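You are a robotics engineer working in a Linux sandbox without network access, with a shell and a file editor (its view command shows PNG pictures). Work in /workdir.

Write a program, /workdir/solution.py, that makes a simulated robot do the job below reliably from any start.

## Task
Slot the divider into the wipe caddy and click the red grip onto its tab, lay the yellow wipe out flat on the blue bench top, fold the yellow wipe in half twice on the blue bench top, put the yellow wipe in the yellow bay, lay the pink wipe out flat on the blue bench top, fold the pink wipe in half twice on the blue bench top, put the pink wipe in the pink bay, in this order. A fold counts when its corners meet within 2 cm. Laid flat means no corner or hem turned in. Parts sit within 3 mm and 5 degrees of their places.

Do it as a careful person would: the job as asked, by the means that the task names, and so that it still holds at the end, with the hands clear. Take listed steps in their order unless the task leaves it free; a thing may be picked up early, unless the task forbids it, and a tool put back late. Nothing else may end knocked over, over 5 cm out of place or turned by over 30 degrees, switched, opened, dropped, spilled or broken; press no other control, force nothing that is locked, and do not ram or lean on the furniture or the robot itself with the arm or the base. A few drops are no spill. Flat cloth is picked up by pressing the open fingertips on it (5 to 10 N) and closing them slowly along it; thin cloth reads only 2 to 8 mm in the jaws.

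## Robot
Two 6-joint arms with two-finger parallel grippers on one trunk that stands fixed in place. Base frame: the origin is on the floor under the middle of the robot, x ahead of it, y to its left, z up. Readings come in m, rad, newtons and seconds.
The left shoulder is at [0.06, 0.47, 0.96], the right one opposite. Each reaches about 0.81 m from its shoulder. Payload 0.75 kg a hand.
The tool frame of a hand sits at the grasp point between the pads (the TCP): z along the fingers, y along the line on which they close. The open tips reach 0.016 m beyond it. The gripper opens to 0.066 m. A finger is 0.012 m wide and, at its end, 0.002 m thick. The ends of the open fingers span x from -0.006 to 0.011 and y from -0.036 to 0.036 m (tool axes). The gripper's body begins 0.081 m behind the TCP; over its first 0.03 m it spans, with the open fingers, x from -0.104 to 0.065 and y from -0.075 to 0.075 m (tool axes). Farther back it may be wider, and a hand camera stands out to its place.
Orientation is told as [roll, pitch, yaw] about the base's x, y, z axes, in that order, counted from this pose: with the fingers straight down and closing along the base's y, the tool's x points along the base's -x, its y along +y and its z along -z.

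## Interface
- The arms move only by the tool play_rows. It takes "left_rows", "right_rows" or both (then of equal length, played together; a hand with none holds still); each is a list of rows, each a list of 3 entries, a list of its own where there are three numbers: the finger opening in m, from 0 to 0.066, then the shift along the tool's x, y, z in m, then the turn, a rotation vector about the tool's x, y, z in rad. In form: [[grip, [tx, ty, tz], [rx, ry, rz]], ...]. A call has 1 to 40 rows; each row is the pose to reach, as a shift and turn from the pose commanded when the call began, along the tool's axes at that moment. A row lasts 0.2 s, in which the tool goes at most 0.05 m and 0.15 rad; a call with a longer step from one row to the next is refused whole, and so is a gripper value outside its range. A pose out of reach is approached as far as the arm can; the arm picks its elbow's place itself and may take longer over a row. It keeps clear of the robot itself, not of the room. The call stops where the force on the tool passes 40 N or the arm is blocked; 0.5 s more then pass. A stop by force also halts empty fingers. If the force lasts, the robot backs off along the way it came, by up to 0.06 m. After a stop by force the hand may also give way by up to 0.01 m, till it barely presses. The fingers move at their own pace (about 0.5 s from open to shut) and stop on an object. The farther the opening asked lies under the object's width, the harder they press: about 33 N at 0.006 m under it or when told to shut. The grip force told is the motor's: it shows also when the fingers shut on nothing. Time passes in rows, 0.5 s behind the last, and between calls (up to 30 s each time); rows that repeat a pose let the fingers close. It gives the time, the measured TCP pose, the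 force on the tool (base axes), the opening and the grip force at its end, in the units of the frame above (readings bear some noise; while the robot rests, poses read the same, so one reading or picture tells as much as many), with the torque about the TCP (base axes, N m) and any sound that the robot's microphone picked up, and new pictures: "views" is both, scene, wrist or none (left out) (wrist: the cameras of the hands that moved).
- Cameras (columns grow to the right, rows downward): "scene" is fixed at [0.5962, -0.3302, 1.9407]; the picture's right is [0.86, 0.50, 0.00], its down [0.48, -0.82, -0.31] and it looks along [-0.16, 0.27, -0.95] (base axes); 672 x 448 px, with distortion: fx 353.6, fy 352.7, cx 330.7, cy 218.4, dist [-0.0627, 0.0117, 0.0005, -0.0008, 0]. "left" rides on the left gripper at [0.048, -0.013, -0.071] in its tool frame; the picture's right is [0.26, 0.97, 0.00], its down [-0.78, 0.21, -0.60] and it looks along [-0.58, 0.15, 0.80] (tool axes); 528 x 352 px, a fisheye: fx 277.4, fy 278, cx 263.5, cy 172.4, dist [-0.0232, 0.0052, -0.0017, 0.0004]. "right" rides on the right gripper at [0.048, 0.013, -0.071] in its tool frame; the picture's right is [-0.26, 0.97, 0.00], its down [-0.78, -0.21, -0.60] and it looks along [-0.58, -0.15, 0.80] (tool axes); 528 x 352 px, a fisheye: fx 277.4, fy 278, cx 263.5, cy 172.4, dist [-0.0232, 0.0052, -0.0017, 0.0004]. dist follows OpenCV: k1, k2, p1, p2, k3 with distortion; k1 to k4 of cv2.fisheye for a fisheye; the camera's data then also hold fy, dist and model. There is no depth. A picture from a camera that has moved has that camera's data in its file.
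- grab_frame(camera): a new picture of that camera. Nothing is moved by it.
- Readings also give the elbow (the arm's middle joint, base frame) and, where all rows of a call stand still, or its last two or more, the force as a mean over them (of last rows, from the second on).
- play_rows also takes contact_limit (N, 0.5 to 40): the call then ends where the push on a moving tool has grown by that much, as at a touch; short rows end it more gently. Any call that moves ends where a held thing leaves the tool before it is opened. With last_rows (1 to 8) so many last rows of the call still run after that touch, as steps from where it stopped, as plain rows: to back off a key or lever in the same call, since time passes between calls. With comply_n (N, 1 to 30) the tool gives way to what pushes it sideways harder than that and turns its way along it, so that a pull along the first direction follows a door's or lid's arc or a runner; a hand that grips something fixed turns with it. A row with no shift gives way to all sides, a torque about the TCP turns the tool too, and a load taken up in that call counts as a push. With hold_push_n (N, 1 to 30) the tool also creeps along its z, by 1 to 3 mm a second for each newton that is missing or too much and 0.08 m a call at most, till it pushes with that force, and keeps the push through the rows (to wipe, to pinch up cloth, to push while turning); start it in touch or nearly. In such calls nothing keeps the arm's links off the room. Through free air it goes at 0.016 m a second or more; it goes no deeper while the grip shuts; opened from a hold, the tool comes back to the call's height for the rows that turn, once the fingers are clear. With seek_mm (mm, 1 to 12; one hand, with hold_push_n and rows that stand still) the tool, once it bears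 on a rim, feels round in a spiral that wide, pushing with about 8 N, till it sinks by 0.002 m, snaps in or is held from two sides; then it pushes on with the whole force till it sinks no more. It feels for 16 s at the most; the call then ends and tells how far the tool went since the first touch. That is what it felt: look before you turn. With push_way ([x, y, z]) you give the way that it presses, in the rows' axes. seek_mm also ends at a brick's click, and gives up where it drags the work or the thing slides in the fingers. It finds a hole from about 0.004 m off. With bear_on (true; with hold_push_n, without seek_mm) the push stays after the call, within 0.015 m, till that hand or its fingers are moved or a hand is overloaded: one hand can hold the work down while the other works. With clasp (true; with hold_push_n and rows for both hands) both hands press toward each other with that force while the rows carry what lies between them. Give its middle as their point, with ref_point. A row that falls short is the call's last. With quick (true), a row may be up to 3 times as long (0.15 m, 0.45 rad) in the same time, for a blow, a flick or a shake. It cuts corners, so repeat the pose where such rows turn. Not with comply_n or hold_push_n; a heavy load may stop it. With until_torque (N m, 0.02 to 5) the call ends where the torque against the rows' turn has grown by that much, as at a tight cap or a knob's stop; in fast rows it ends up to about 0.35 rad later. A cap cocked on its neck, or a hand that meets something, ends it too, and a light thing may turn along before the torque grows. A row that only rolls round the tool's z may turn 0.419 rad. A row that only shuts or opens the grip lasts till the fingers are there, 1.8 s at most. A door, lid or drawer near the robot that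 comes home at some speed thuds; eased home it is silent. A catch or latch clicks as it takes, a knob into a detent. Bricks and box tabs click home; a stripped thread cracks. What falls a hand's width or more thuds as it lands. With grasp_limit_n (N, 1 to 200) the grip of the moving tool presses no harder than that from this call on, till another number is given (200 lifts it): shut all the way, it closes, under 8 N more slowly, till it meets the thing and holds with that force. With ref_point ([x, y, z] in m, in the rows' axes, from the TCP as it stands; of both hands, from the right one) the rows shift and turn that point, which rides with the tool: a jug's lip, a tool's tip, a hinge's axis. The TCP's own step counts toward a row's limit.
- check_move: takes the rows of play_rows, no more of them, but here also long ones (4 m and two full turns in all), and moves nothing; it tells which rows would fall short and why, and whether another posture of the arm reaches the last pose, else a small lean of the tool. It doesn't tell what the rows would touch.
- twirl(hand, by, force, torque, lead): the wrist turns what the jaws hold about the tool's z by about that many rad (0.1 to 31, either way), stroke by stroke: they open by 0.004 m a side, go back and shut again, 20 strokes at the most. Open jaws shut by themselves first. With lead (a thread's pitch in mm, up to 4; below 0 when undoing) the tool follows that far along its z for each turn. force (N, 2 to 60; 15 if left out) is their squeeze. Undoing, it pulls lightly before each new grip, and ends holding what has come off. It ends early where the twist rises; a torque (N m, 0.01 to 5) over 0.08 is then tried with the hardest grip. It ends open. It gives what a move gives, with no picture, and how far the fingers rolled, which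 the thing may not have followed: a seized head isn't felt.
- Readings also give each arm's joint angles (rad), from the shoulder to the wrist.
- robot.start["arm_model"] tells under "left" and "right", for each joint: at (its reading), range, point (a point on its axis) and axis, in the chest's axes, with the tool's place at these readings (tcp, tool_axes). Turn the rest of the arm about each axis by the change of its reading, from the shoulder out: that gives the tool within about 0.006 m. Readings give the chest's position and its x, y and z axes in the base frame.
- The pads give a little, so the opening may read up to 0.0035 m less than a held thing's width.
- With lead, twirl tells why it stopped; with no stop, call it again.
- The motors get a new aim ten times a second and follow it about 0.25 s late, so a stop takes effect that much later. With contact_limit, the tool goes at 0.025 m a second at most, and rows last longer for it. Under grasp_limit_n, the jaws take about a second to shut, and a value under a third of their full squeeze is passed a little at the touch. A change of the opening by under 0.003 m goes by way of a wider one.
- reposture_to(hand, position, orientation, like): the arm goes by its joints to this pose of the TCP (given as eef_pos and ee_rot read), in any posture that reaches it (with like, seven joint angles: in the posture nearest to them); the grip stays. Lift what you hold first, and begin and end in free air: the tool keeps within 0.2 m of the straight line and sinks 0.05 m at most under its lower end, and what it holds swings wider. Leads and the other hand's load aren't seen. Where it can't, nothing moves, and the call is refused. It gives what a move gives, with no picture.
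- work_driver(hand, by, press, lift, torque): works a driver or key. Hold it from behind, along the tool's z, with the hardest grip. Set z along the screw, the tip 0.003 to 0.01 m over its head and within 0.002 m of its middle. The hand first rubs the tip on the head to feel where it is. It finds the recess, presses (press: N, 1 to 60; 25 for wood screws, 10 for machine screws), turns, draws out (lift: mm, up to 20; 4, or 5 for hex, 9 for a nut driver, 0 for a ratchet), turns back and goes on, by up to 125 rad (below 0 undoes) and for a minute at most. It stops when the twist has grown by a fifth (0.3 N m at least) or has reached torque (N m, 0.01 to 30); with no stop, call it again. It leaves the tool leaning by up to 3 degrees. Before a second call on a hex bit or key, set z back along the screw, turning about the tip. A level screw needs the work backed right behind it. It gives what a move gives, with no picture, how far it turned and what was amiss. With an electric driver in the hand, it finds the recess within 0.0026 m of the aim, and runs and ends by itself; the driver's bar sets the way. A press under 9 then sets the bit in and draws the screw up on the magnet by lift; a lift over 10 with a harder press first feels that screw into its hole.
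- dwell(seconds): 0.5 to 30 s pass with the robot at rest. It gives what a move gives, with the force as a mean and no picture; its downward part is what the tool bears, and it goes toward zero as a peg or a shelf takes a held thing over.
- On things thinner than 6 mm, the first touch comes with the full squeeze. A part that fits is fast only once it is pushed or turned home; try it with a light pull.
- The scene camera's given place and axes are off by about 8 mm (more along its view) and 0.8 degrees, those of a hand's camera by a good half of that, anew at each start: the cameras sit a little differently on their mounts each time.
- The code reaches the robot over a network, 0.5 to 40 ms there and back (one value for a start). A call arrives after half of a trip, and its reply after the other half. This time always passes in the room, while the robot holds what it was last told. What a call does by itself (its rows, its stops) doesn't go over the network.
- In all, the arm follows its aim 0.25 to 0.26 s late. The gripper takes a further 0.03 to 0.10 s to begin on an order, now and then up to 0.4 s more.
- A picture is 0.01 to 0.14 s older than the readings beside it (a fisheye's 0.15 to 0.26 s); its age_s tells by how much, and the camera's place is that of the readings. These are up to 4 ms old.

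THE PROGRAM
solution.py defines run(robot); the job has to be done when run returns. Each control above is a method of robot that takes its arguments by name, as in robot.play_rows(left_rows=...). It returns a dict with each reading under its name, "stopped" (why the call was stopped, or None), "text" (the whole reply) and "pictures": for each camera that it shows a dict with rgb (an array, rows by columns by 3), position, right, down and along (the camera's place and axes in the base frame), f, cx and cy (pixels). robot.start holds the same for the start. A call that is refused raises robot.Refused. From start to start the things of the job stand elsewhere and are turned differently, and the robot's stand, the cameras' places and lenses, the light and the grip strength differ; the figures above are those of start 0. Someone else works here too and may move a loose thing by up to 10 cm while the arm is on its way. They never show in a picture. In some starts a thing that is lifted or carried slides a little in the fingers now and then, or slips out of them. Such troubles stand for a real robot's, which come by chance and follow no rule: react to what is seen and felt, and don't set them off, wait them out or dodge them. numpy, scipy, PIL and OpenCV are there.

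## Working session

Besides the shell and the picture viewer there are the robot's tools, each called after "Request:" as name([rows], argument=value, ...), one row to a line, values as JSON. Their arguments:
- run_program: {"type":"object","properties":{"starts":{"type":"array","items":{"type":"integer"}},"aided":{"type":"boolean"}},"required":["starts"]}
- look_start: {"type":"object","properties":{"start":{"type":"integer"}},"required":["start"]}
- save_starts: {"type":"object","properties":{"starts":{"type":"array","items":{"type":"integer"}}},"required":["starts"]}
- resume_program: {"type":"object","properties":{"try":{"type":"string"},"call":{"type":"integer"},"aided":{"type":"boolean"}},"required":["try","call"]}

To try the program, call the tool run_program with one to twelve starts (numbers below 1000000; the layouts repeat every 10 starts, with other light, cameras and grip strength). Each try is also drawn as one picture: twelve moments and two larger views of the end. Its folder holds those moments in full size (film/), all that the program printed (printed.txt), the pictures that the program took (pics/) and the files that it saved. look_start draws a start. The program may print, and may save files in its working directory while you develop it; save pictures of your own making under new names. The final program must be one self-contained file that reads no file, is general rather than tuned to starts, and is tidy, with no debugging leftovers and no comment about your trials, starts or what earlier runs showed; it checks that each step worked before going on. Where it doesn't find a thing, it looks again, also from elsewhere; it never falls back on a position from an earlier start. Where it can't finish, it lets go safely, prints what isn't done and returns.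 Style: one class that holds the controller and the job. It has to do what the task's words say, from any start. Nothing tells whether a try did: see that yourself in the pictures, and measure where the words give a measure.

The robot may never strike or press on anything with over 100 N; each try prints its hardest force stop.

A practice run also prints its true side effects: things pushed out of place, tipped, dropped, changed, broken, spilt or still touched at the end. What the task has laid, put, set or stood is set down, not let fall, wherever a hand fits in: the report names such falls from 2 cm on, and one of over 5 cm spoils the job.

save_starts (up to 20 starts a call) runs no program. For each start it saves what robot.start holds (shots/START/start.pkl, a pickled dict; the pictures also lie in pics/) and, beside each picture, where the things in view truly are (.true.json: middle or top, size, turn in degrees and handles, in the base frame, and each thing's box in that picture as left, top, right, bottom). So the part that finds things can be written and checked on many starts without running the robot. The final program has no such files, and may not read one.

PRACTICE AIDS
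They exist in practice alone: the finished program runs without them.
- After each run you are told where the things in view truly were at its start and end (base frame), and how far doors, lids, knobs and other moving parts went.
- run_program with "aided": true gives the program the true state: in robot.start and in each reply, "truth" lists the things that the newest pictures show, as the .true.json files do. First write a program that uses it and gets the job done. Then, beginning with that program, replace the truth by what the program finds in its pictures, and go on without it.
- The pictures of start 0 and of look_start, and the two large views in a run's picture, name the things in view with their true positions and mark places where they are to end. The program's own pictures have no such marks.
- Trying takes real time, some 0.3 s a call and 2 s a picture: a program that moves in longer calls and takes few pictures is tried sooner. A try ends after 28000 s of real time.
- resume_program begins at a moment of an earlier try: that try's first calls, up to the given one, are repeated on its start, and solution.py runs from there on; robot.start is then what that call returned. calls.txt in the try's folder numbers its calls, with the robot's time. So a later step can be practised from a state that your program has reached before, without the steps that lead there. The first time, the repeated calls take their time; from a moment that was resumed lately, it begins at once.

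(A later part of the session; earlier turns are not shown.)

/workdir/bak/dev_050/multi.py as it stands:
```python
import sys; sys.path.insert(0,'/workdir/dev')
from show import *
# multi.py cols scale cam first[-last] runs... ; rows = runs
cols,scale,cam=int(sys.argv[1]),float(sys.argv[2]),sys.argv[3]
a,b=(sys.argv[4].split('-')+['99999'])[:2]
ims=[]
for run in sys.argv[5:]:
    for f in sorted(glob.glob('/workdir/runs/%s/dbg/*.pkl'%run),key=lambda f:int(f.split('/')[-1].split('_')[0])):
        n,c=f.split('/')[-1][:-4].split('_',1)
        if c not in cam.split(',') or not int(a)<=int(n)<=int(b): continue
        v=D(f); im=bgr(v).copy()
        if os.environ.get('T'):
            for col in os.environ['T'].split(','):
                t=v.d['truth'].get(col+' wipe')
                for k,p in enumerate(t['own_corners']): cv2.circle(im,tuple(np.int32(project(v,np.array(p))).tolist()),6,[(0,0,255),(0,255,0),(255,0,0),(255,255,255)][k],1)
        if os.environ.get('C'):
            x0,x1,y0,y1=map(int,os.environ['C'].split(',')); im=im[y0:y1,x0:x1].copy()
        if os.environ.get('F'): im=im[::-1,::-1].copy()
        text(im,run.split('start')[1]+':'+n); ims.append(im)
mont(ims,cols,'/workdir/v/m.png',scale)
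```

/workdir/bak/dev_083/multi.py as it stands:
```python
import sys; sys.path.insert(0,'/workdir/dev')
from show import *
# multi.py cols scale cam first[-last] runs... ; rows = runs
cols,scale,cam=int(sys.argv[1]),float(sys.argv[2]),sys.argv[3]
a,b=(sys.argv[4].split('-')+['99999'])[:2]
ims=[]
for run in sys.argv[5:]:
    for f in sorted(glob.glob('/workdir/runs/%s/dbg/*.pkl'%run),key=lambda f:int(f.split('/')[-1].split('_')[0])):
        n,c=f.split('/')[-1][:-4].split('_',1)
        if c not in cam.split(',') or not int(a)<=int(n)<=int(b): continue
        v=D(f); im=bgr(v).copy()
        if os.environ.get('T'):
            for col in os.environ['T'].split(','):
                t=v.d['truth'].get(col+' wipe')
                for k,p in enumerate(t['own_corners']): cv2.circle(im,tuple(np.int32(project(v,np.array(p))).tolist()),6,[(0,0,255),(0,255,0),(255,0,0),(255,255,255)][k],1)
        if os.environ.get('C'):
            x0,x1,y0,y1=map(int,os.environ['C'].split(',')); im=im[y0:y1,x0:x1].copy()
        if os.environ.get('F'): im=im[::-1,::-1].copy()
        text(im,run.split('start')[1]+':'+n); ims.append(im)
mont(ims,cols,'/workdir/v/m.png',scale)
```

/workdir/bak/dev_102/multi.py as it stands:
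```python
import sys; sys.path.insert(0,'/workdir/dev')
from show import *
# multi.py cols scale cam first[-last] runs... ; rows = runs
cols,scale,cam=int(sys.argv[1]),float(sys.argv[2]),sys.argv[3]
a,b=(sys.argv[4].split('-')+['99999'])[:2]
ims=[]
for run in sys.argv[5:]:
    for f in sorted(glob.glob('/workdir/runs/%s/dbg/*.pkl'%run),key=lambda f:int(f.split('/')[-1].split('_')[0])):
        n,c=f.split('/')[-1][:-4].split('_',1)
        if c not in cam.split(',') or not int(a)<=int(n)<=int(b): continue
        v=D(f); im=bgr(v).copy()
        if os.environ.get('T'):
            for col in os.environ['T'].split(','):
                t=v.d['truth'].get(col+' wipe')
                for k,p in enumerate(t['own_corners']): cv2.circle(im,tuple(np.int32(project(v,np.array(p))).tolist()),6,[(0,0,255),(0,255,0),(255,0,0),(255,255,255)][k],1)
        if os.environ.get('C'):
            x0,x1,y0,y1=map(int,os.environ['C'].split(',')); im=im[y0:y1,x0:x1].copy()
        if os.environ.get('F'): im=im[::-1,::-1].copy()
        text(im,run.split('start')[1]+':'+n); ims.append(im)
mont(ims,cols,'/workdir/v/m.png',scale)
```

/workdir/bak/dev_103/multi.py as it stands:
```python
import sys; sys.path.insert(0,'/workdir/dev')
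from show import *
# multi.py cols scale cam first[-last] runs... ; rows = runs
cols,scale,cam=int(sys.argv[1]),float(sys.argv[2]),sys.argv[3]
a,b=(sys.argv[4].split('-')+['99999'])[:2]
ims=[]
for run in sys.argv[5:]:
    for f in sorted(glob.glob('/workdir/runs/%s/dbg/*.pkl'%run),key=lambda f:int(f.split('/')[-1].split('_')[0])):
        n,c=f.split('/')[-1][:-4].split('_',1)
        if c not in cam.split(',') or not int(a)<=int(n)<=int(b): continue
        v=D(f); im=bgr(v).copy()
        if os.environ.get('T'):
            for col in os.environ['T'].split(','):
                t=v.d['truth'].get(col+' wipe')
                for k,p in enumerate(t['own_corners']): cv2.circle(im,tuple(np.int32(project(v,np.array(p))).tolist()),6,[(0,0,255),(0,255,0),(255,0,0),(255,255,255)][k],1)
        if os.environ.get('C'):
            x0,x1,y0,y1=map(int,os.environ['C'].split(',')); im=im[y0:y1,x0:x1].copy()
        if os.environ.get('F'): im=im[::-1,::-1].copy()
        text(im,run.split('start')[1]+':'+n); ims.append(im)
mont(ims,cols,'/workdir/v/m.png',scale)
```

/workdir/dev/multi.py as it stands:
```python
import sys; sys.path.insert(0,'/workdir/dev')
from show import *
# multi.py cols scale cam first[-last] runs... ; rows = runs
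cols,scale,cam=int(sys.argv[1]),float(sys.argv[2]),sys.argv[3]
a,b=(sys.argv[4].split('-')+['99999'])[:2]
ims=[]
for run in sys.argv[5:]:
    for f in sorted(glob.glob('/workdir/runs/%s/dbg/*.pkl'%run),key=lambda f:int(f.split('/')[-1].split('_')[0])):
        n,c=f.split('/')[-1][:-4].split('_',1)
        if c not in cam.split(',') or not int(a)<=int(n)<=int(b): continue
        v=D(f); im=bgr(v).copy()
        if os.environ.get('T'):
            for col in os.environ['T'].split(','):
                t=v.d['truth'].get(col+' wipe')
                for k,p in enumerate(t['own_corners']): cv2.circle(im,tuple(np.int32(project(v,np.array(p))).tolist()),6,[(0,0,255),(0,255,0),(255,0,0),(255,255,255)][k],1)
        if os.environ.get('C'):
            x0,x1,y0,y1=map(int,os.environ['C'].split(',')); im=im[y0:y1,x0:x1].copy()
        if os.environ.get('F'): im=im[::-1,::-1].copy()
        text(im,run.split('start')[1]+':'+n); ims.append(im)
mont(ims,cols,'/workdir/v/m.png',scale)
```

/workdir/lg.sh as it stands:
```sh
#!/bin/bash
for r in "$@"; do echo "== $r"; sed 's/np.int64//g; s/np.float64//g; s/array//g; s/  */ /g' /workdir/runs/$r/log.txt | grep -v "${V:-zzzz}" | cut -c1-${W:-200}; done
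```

View /workdir/v/m.png

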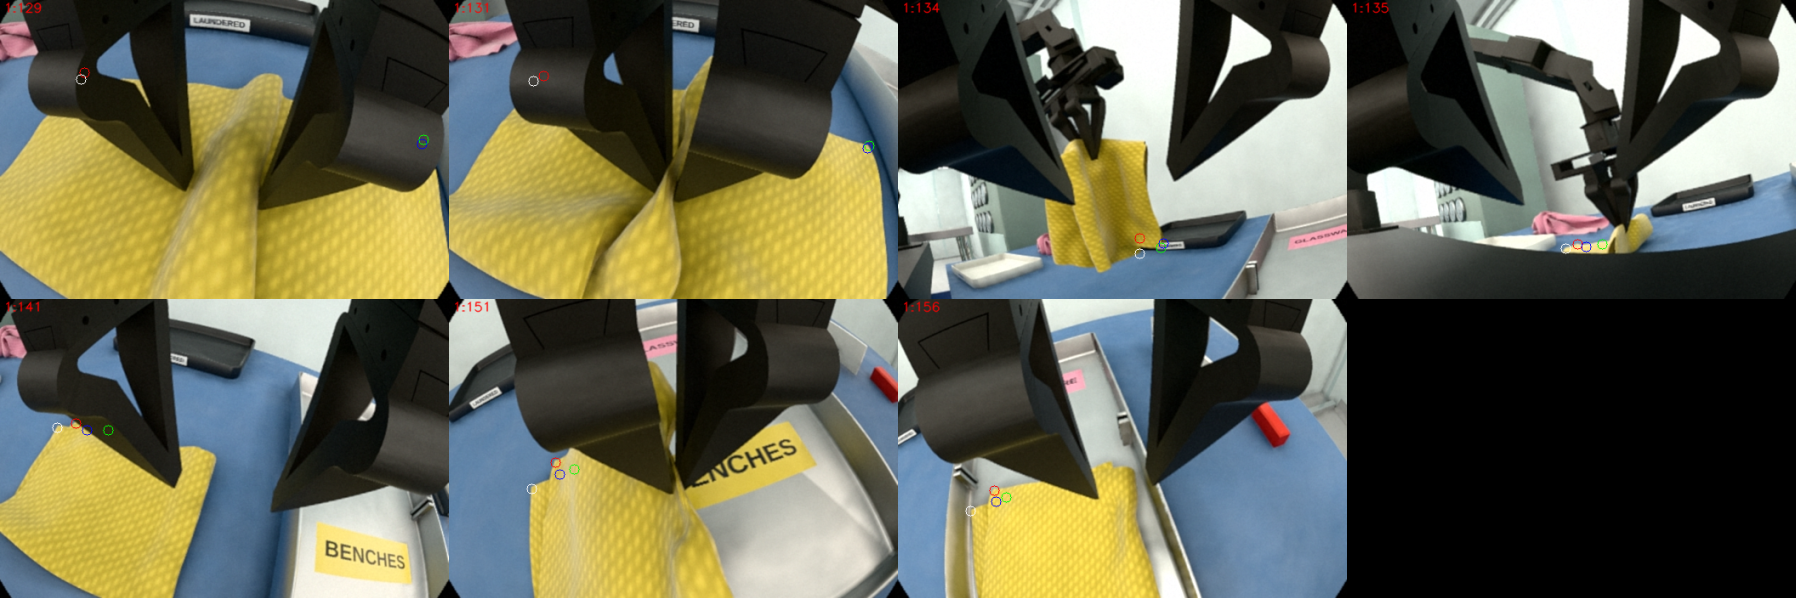

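```bash
cd /workdir && sed -n 366,408p dev/expt.py | cut -c1-220; W=200 ./lg.sh 079_start1 | sed 's/^\[\([0-9]*\)[^]]*\] /\1 /; s/, /,/g'; F=1 T=yellow python3 dev/multi.py 4 0.8 right,left 133-175 079_start1
```

```text
def foldB(self, quad, lean=0.0, out_run=((0.285, 0.315), (0.295, 0.285), (0.385, 0.25), (0.50, 0.15)), back_run=(((0.11, 0.105), (0.07, 0.068)), ((0.035, 0.035), (0.0, 0.012))), left='edge'):
    across = unit(quad.corners[3] - quad.corners[0])
    ahead = np.cross(across, UP)
    out = heading(-ahead - across); back = heading(-ahead)
    def pose_at(hand, corner):
        if hand == 'right': return corner_pose(self, hand, corner, out, lean)
        if left == 'squeeze': return corner_pose(self, hand, corner, heading(across - ahead), 0.45)
        return self.pinch_pose(hand, corner - 0.02 * across, back, back - np.pi / 2, (0.025, 0.013, 0.004), 0.45)
    near = {"right": 0, "left": 3}
    poses = {hand: pose_at(hand, quad.corners[near[hand]]) for hand in HANDS}
    log('room', self.clearance(poses))
    self.hover(poses, 0.035)
    poses = {hand: pose_at(hand, self.sight_corner(hand, quad.corners[near[hand]], -ahead, SIDE[hand] * across)) for hand in HANDS}
    if left == 'squeeze':
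        self.pinch(poses, 0.046, push=5.0)
    else:
        self.pinch({'right': poses['right']}, 0.046, push=5.0)
        self.pinch({'left': poses['left']}, 0.038, {'left': back})
    for h in HANDS: self.look(h)
    log('held', rel(self, 'right', truth(self)))
    axes = {hand: rot_z(-heading(ahead)) @ poses[hand][1] for hand in HANDS}
    width = (self.tip('left') - self.tip('right')) @ across
    y = (self.tip('left') + self.tip('right'))[1] / 2
    def marks(run): return {hand: [np.array([x, y + SIDE[hand] * width / 2, BENCH_Z + z]) for x, z in run] for hand in HANDS}
    self.lead(marks(((0.33, 0.2), out_run[0])), axes, hold=4)
    for h in HANDS: self.look(h)
    log('hang', rel(self, 'right', truth(self)), 'room', self.clearance({h: self.target(h) for h in HANDS}))
    checkpoint(self, 'hang')
    self.lead(marks(out_run[1:]), axes, hold=2)
    for h in HANDS: self.look(h)
    log('out', rel(self, 'right', truth(self)), 'room', self.clearance({h: self.target(h) for h in HANDS}))
    for run in back_run:
        C = truth(self); free = C[np.argsort(C[:, 2])[:2]].mean(0)
        self.lead({hand: [at(free, BENCH_Z + z) + [0.007 + d, 0.007 + width * (hand == 'left'), 0] for d, z in run] for hand in HANDS}, axes, speed=0.08, hold=2)
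        for h in HANDS: self.look(h)
        log('at', rel(self, 'right', truth(self)), 'room', self.clearance({h: self.target(h) for h in HANDS}))
    if left == 'edge': self.let_go({'left': np.pi}, 0.02, 0.012)
    self.set_grip(dict.fromkeys(HANDS, 0.03), rows=3, hold=1)
    self.glide({h: [(self.target(h)[0] + 0.06 * UP, self.target(h)[1])] for h in HANDS}, speed=0.08)
    for hand in HANDS: self.anchor(hand); self.look(hand)
    return self.wipe_shape()


== 079_start1
0 resumed ['/workdir/runs/066_start1/ck_133.pkl'] ((9.999999999998899e-05),'/workdir/runs/066_start1/ck_133.pkl')
134 STATE yellow [[589,-53,9],[301,-68,5],[300,-68,1],[593,-50,4]] open 0.51 top 11 sides [7,288,4,294] xy 294 3d 294
134 QUAD ([[302,-71],[596,-59],[584,86],[297,74]],'sides',[295,145,287,145],'gaps',[4,8,3,2],'bends',[2,1,2,1])
134 room 0.018073658561606504
138 corner left 1 6 truth (2,[4,-147,1])
139 corner right 1 -1 truth (1,[0,1,5])
140 down {'right': ([-0.7,-0.8,0.6],(0.0))}
143 pinched [0.0028]
144 down {'left': ([0.2,-0.8,1.7],(0.46))}
147 pinched [0.002]
149 held [[263,2,-5],[-9,-9,13],[-9,-7,6],[267,5,-11]]
152 hang [[58,-20,-247],[-6,-6,14],[-6,-4,8],[49,-10,-253]] room 0.023143819643929947
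152 CHECKPOINT hang
155 out [[-71,-22,-149],[-8,-6,13],[-8,-4,7],[-97,-14,-149]] room 0.02852881616257552
158 at [[-67,-12,-67],[-7,-7,14],[-7,-6,8],[-91,-3,-67]] room 0.02314381964392996
161 at [[-3,-9,-11],[-7,-8,10],[-7,-6,4],[-41,-1,-11]] room 0.023143819643930086
171 STATE yellow [[410,-71,1],[407,-74,28],[413,-70,20],[373,-62,1]] open 0.27 top 29 sides [38,27,11,45] xy 41 3d 45
171 QUAD ([[371,-74],[533,-86],[537,62],[388,65]],'sides',[163,148,149,140],'gaps',[12,4,4,4],'bends',[1,1,1,2])
171 CHECKPOINT shape
```

View /workdir/v/m.png

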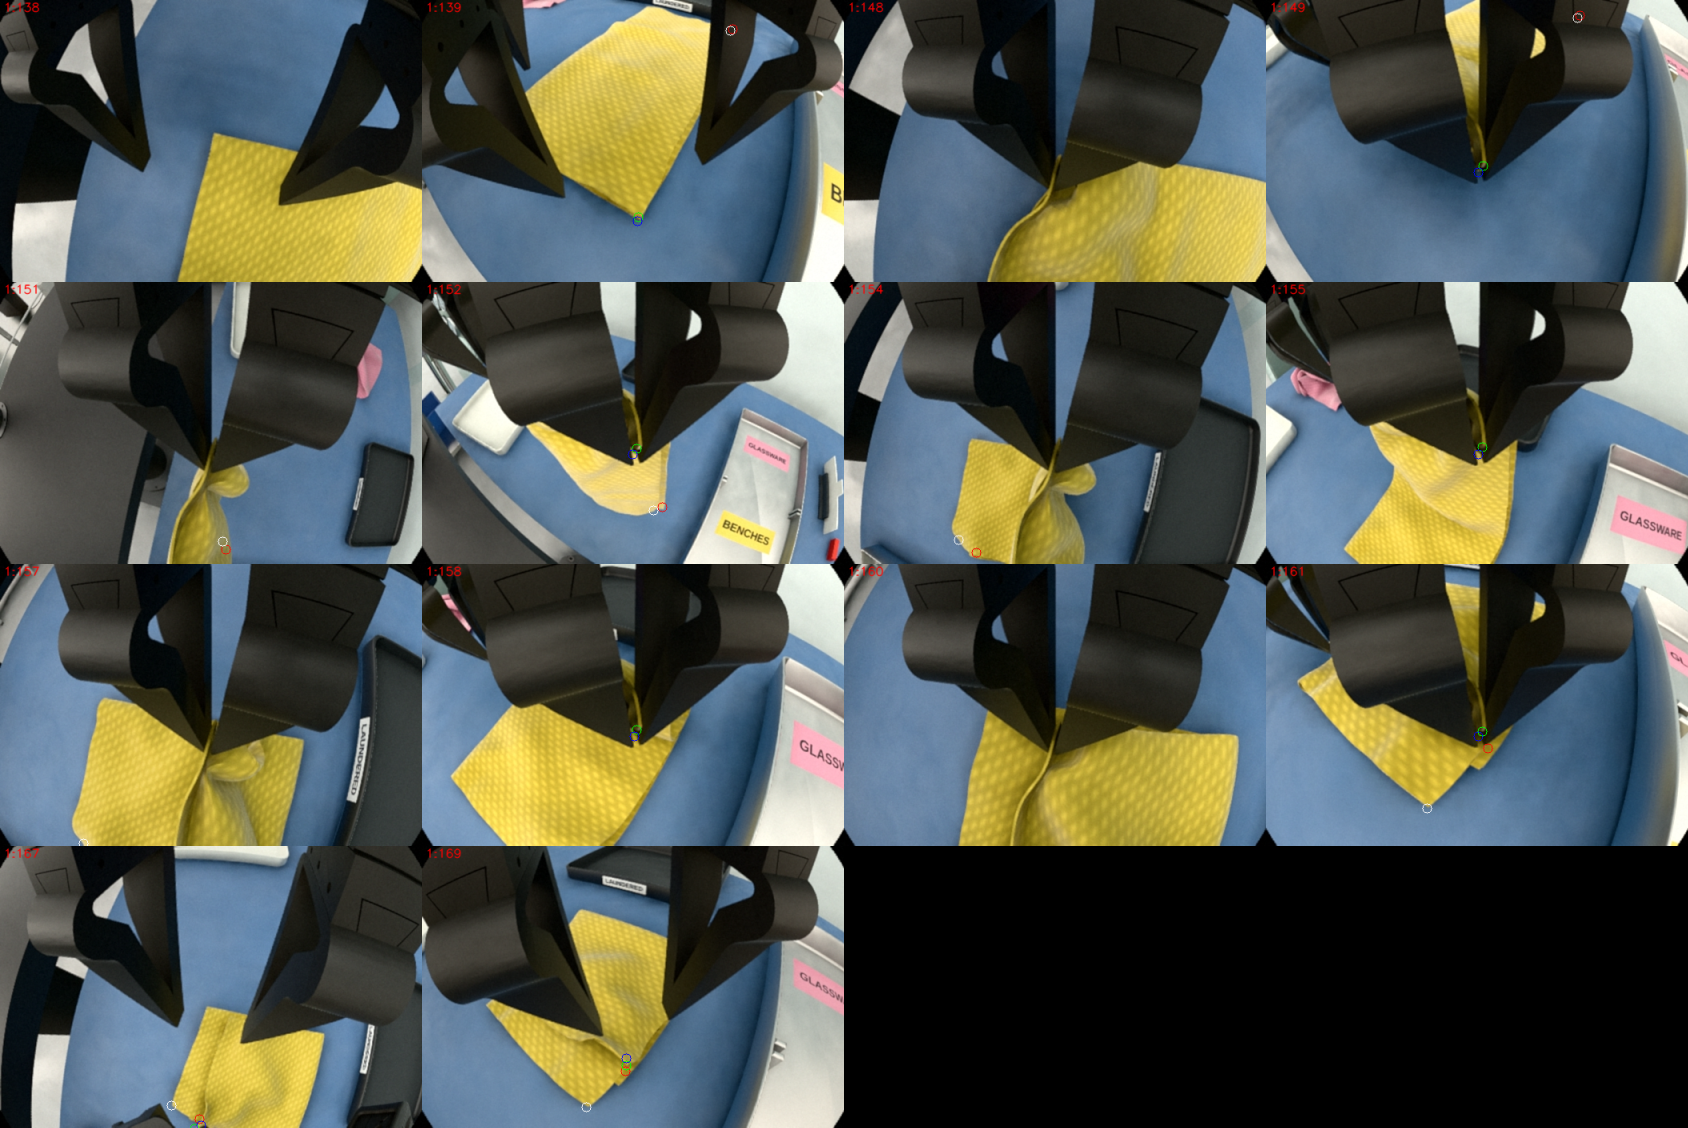

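```bash
cd /workdir && for r in 104_start7:514:540 104_start4:396:422 104_start5:258:284 104_start7:234:260 104_start3:231:257; do IFS=: read n a b <<< "$r"; V='CHECK\|QUAD\|STATE\|STEP' W=230 ./lg.sh $n | awk -v a=$a -v b=$b '/^==/{print;next} {n=substr($1,2)+0; if(n>=a&&n<=b)print}' | sed 's/ [0-9]*r\]/]/; s/, /,/g'; done;  F=1 T=yellow python3 dev/multi.py 4 0.75 right,left 518-540 104_start7; cp v/m.png v/a.png; F=1 T=yellow python3 dev/multi.py 4 0.75 right,left 400-422 104_start4
```

```text
== 104_start7
[518 957s] corner left 3 5 truth (2,[6,-2,5])
[519 957s] corner right 3 2 truth (1,[13,14,9])
[520 959s] down {'left': ([-0.5,-0.2,0.3],(0.12)),'right': ([-0.5,-2.5,2.1],(0.12))}
[523 963s] pinched [0.0019,0.0022]
[525 966s] corner left -5 -12 truth (3,[8,-6,1])
[526 966s] corner right 1 5 truth (0,[0,3,7])
[528 968s] corner left 1 -2 truth (3,[3,-4,1])
[529 968s] corner right 5 1 truth (0,[5,4,5])
[532 971s] laid [[[55,-269,-14],[7,-237,11],[11,30,11],[47,16,-19]],[[50,-32,-14],[2,0,11],[6,267,11],[43,253,-19]]] [([-0.,-1.,-1.]),([-1.,-0.,-2.])]
[535 975s] let go [[37,-300,6],[13,-277,7],[0,0,1],[30,-15,1]] xy 302 3d 302 top 16
[538 983s] patted {'left': [-2.1,-1.2,-2.6],'right': [-2.4,2.5,-1.3]}
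== 104_start4
[400 789s] corner left 7 7 truth (0,[7,-5,12])
[401 789s] corner right 4 0 truth (1,[16,17,14])
[402 791s] down {'left': ([1.4,1.0,1.0],(0.12)),'right': ([0.6,-1.8,0.2],(0.12))}
[405 795s] pinched [0.0029,0.0029]
[407 797s] corner left -11 9 truth (3,[-3,-6,1])
[408 797s] corner right -2 -7 truth (2,[1,5,6])
[410 800s] corner left 1 1 truth (3,[-3,-7,1])
[411 800s] corner right 0 2 truth (2,[1,6,6])
[414 803s] laid [[[14,8,10],[11,-247,14],[27,-263,-14],[9,21,-19]],[[4,248,10],[1,-7,14],[17,-23,-14],[-1,261,-19]]] [([-2.,-3.,-0.]),([-4.,4.,-1.])]
[417 807s] let go [[36,-7,7],[21,-277,4],[23,-284,3],[0,0,1]] xy 285 3d 285 top 24
[420 815s] patted {'left': [-1.8,-1.7,-2.2],'right': [-2.3,3.4,-2.3]}
== 104_start5
[262 495s] corner left 2 7 truth (2,[2,-3,6])
[263 495s] corner right 3 0 truth (1,[11,14,9])
[264 497s] down {'left': ([-1.3,-0.2,0.4],(0.12)),'right': ([0.3,-1.5,1.1],(0.12))}
[267 502s] pinched [0.0018,0.0015]
[269 504s] corner left 5 -16 truth (3,[-3,-5,1])
[270 504s] corner right -7 10 truth (0,[1,0,7])
[272 507s] corner left -4 0 truth (3,[0,-4,1])
[273 507s] corner right 5 2 truth (0,[-1,1,6])
[276 509s] laid [[[23,-268,-14],[-5,-245,8],[5,23,11],[13,23,-19]],[[27,-30,-14],[-1,-7,8],[9,261,11],[17,261,-19]]] [([-1.,-3.,-0.]),([-2.,2.,-2.])]
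[279 513s] let go [[8,-292,5],[0,-279,5],[-1,-1,12],[0,0,1]] xy 292 3d 292 top 18
[282 521s] patted {'left': [-1.8,-0.9,-1.5],'right': [-5.1,1.5,-1.4]}
== 104_start7
[238 434s] corner left 3 -1 truth (1,[15,-5,11])
[239 434s] corner right 3 0 truth (2,[4,6,1])
[240 436s] down {'left': ([0.6,0.5,0.4],(0.12)),'right': ([0.2,-1.1,2.0],(0.12))}
[243 440s] pinched [0.002,0.0017]
[245 442s] corner left 4 13 truth (0,[5,-1,1])
[246 442s] corner right 3 -11 truth (3,[4,4,1])
[248 445s] corner left 4 2 truth (0,[8,-2,1])
[249 445s] corner right -3 -1 truth (3,[2,3,1])
[252 447s] laid [[[30,27,-19],[11,13,4],[3,-264,6],[17,-265,-19]],[[28,268,-19],[9,254,4],[1,-23,6],[15,-24,-19]]] [([-1.,-5.,-0.]),([-5.,3.,-2.])]
[255 451s] let go [[0,0,1],[-16,-5,14],[-11,-287,10],[-14,-292,1]] xy 292 3d 292 top 19
[258 459s] patted {'left': [-2.2,-1.3,-2.6],'right': [-5.1,1.2,-1.1]}
== 104_start3
[235 456s] corner left 3 6 truth (3,[4,-2,8])
[236 456s] corner right 4 2 truth (0,[5,4,10])
[237 458s] down {'left': ([-0.8,-1.0,-0.1],(0.12)),'right': ([-0.3,-2.2,1.0],(0.12))}
[240 462s] pinched [0.0017,0.0017]
[242 464s] corner left -6 9 truth (2,[5,0,2])
[243 464s] corner right -1 -16 truth (1,[-3,5,14])
[245 467s] corner left 5 2 truth (2,[6,-1,2])
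[246 467s] corner right -3 0 truth (1,[-4,6,14])
[249 469s] laid [[[-1,-256,11],[6,-255,-6],[44,30,-18],[-6,15,1]],[[4,-20,11],[11,-19,-6],[49,266,-18],[0,251,1]]] [([ 0.,-1.,0.]),([-2.,1.,-3.])]
[252 473s] let go [[-33,-290,15],[-38,-285,11],[0,0,1],[1,-10,17]] xy 292 3d 292 top 17
[255 481s] patted {'left': [-2.2,-1.3,-3.5],'right': [-4.8,1.3,-1.5]}
```

View /workdir/v/a.png

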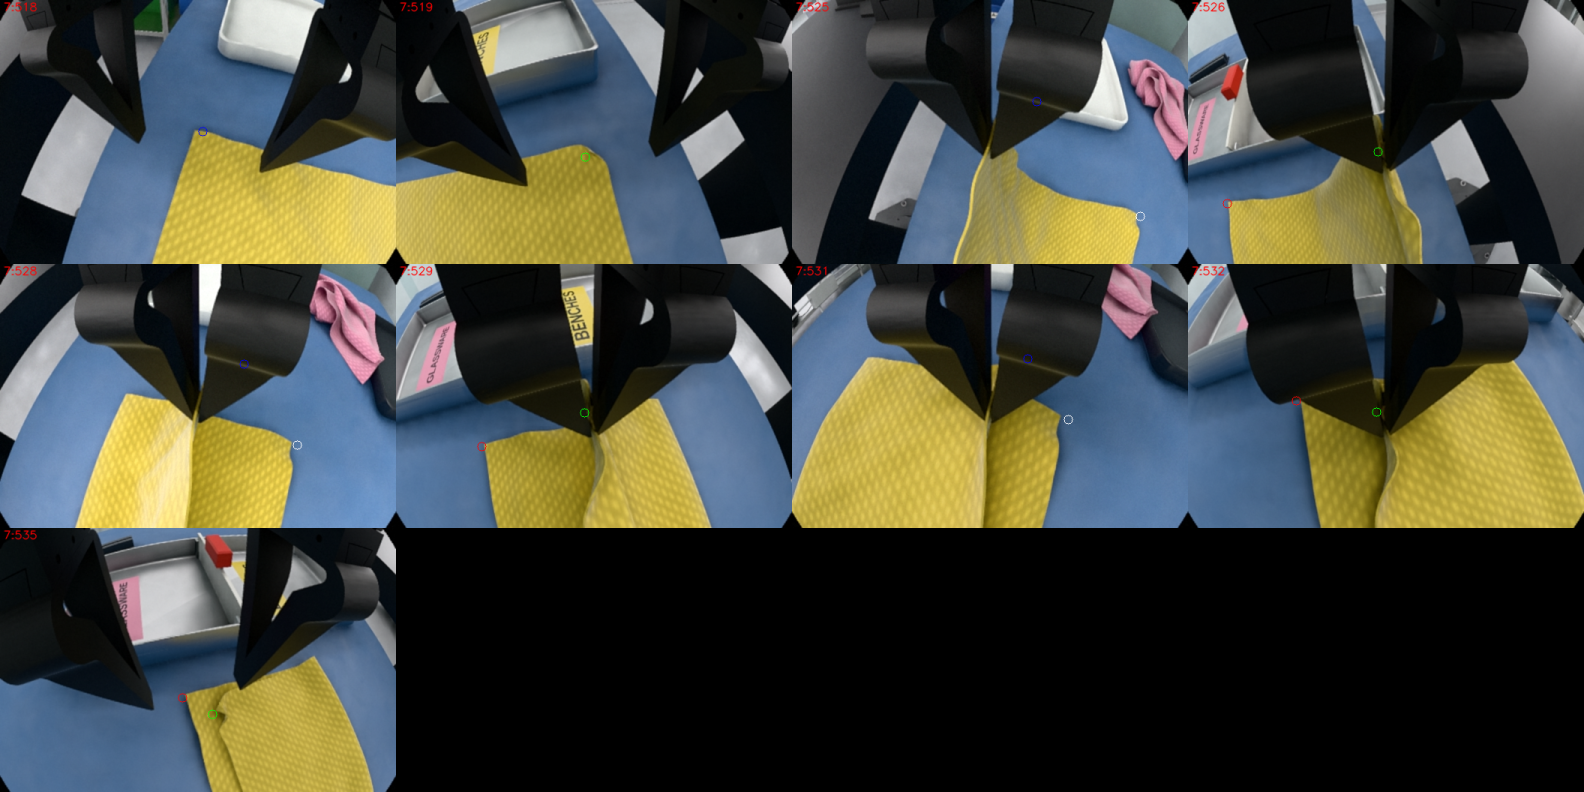

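View /workdir/v/m.png

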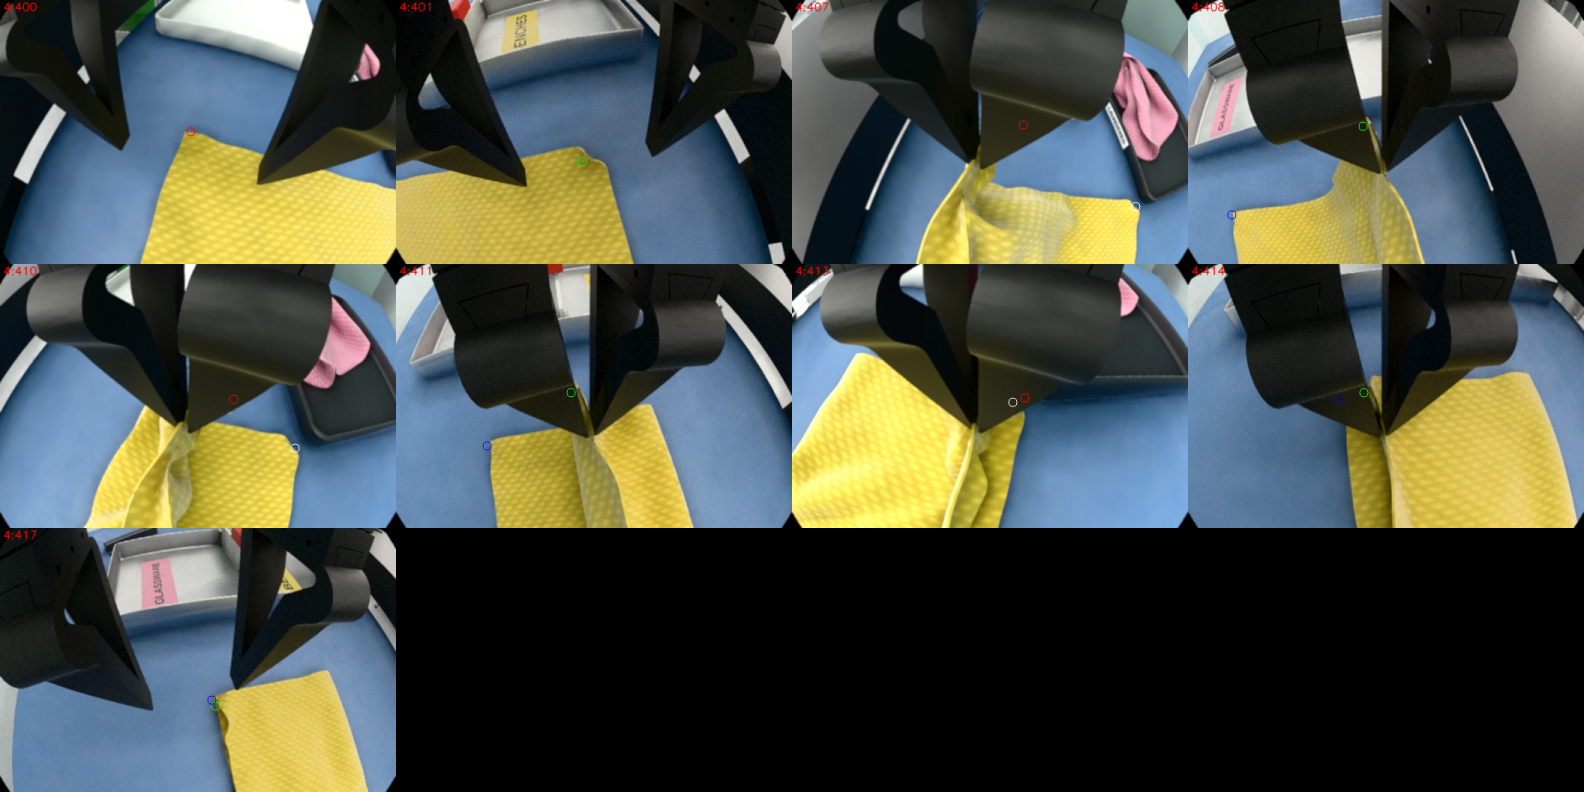

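```bash
cd /workdir; wc -l dev/*.py; cat cmd.txt; cat b.sh; cat dev/const.py
```

```text
    31 dev/base.py
   167 dev/cloth.py
    73 dev/cloth_old.py
    87 dev/const.py
   403 dev/core.py
    65 dev/dbg.py
    56 dev/exp1.py
   123 dev/exp10.py
    82 dev/exp11.py
    50 dev/exp2.py
    25 dev/exp3.py
    34 dev/exp4.py
    25 dev/exp5.py
     9 dev/exp6.py
     8 dev/exp7.py
    38 dev/exp8.py
    31 dev/exp9.py
   118 dev/expb.py
    62 dev/expf.py
   180 dev/expn.py
    21 dev/expp.py
   479 dev/expt.py
   189 dev/fold.py
   109 dev/geo.py
    93 dev/harness.py
    67 dev/job.py
    12 dev/maps.py
    36 dev/mock.py
    20 dev/multi.py
     6 dev/off.py
   147 dev/parts.py
     7 dev/pl.py
    73 dev/pvis.py
    86 dev/shape.py
    23 dev/sheet.py
    32 dev/show.py
   281 dev/spread.py
   198 dev/spread_084.py
   156 dev/spread_old.py
    38 dev/t_cam.py
    12 dev/t_err.py
    28 dev/t_err2.py
    20 dev/t_err3.py
    27 dev/t_err4.py
    15 dev/t_far.py
    13 dev/t_far2.py
    39 dev/t_finger.py
    17 dev/t_k.py
    20 dev/t_lag.py
     9 dev/t_loop.py
    10 dev/t_pl.py
    19 dev/t_roll.py
    14 dev/t_span.py
    21 dev/t_tray.py
    18 dev/tools.py
    20 dev/tops.py
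   111 dev/trays.py
    10 dev/trk.py
   310 dev/vis.py
  4473 total
job.cap = 1000
job.force = 1
job.work()
#!/bin/bash
cd /workdir; ./build.sh core.py parts.py trays.py cloth.py spread.py fold.py job.py "$@" harness.py dbg.py
"""Fits a divider and its grip into a wipe caddy, then spreads, folds and stows two wipes.

The arms first calibrate themselves on the bench and the caddy. From then on all poses are
true poses in the base frame, in metres and radians.
"""
from contextlib import suppress
from itertools import product
from types import SimpleNamespace

import cv2
import numpy as np
from scipy import ndimage
from scipy.optimize import least_squares
from scipy.spatial import KDTree
from scipy.spatial.transform import Rotation

HANDS = ("left", "right")
SIDE = {"left": 1, "right": -1}
OTHER = {"left": "right", "right": "left"}
TRIES = 4
ROUNDS = 40
UP = np.array([0.0, 0.0, 1.0])
DOWN = np.diag([-1.0, 1.0, -1.0])

# The arms. Joints: base, shoulder, elbow, forearm roll, wrist, tool roll.
REACH_MARGIN = 0.02
SAG = np.array([0.0, 0.015, 0.010, 0.0, 0.001, 0.0])
STICTION = np.array([0.003, 0.009, 0.008, 0.0015, 0.002, 0.004])
STIFFNESS = np.array([250.0, 250.0, 250.0, 80.0, 80.0, 50.0])
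OPEN = 0.066
TIP = 0.016
FINGER_MIDDLE = 0.0027
PAD_MIDDLE = np.array([0.0015, 0.0, -0.007])
# Straight edges of a finger (tool axes, y from its pad): one end, the other end, the way out.
FINGER_EDGES = np.array([[[-0.0021, 0.0, TIP], [-0.0146, 0.0034, -0.019], [-1, -1, 0]],
                         [[0.0075, 0.0, TIP], [-0.0021, 0.0, TIP], [0, -1, 1]],
                         [[0.0075, 0.0022, TIP], [0.0116, 0.0108, -0.004], [1, 1, 0]]])
# Balls that cover a gripper (tool axes): x, y, z and radius.
HAND_BALLS = np.array([[0.002, -0.01, 0.0, 0.011], [0.002, 0.01, 0.0, 0.011], [0, -0.015, -0.024, 0.018],
                       [0, 0.015, -0.024, 0.018], [0, -0.03, -0.055, 0.025], [0, 0.03, -0.055, 0.025],
                       [0, -0.05, -0.09, 0.032], [0, 0.05, -0.09, 0.032], [-0.08, 0, -0.105, 0.034],
                       [0.042, 0, -0.085, 0.034], [0, 0, -0.145, 0.045], [0, 0, -0.2, 0.045]])
PLATFORM_X, PLATFORM_Z = 0.16, 0.83
NEAREST = 0.28

# The things. The caddy's own x runs from the yellow bay to the pink one.
BENCH_Z = 0.74
BENCH_SIZE = (0.59, 1.29)
CADDY_SIZE = (0.40, 0.20)
CADDY_FLOOR = BENCH_Z + 0.004
CADDY_RIM = BENCH_Z + 0.04
LABEL_SIZE = (0.05, 0.13)
LABEL_X = {"yellow": -0.07, "pink": 0.13}
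BAY_SIZE = (0.196, 0.196)
BAY_X = {"yellow": -0.10, "pink": 0.10}
REST_SIZE = (0.12, 0.044)
REST_SEAT = BENCH_Z + 0.006
GRIP_SIZE = (0.05, 0.018, 0.022)
DIVIDER_HEIGHT, TAB_HEIGHT = 0.048, 0.018
# The boxes of the two parts: middle and size, from the middle of the part's lower side.
DIVIDER = np.array([[[0, 0, DIVIDER_HEIGHT / 2], [0.192, 0.004, DIVIDER_HEIGHT]],
                    [[0, 0, DIVIDER_HEIGHT + TAB_HEIGHT / 2], [0.036, 0.004, TAB_HEIGHT]]])
GRIP = np.array([[[0, 0, GRIP_SIZE[2] / 2], GRIP_SIZE]])
GRIP_SEAT = CADDY_FLOOR + 0.052
GRIP_TOP = GRIP_SEAT + GRIP_SIZE[2]
TRAY_SIZE = (0.24, 0.19)
TRAY_RIM = BENCH_Z + 0.025
OVERHANG = 0.008
WIPE = 0.29
WIPE_THICKNESS = 0.0022
PINCH_PUSH = 7.0
# Pinches across a border, in the order in which they are tried:
# how far the fingertips stand inside and outside it, and the step between them.
HEM = ((0.025, 0.008, 0.002), (0.03, 0.007, 0.0005), (0.03, 0.007, 0.004))
SPINE = ((0.025, 0.012, 0.006), (0.03, 0.008, 0.0045), (0.035, 0.008, 0.002))
SQUEEZE_PUSH, SLIDE_PUSH, STROKE_PUSH, PIN_PUSH, PAT_PUSH = 5.0, 4.0, 1.5, 8.0, 6.0
# The fingertips' ways. Down onto a corner: how far inside it, and how high.
PAT = ((0.03, 0.045), (0.022, 0.028), (0.013, 0.004))
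# In the first fold, in two legs: how far short of the far edge, and how high.
FIRST_FOLD = (((0.135, 0.10), (0.085, 0.068)), ((0.044, 0.04), (0.012, 0.02)))
# Across a bay, corner to corner: how far short of their end, and how high.
INTO_BAY = ((0.215, 0.28), (0.215, 0.21), (0.10, 0.10), (0.03, 0.04), (0.0, 0.016))

# The level map onto which pictures are drawn: its corner, its cells and their size.
MAP_CORNER = np.array([0.05, -0.80])
MAP_SHAPE = (450, 850)
CELL = 0.002
```

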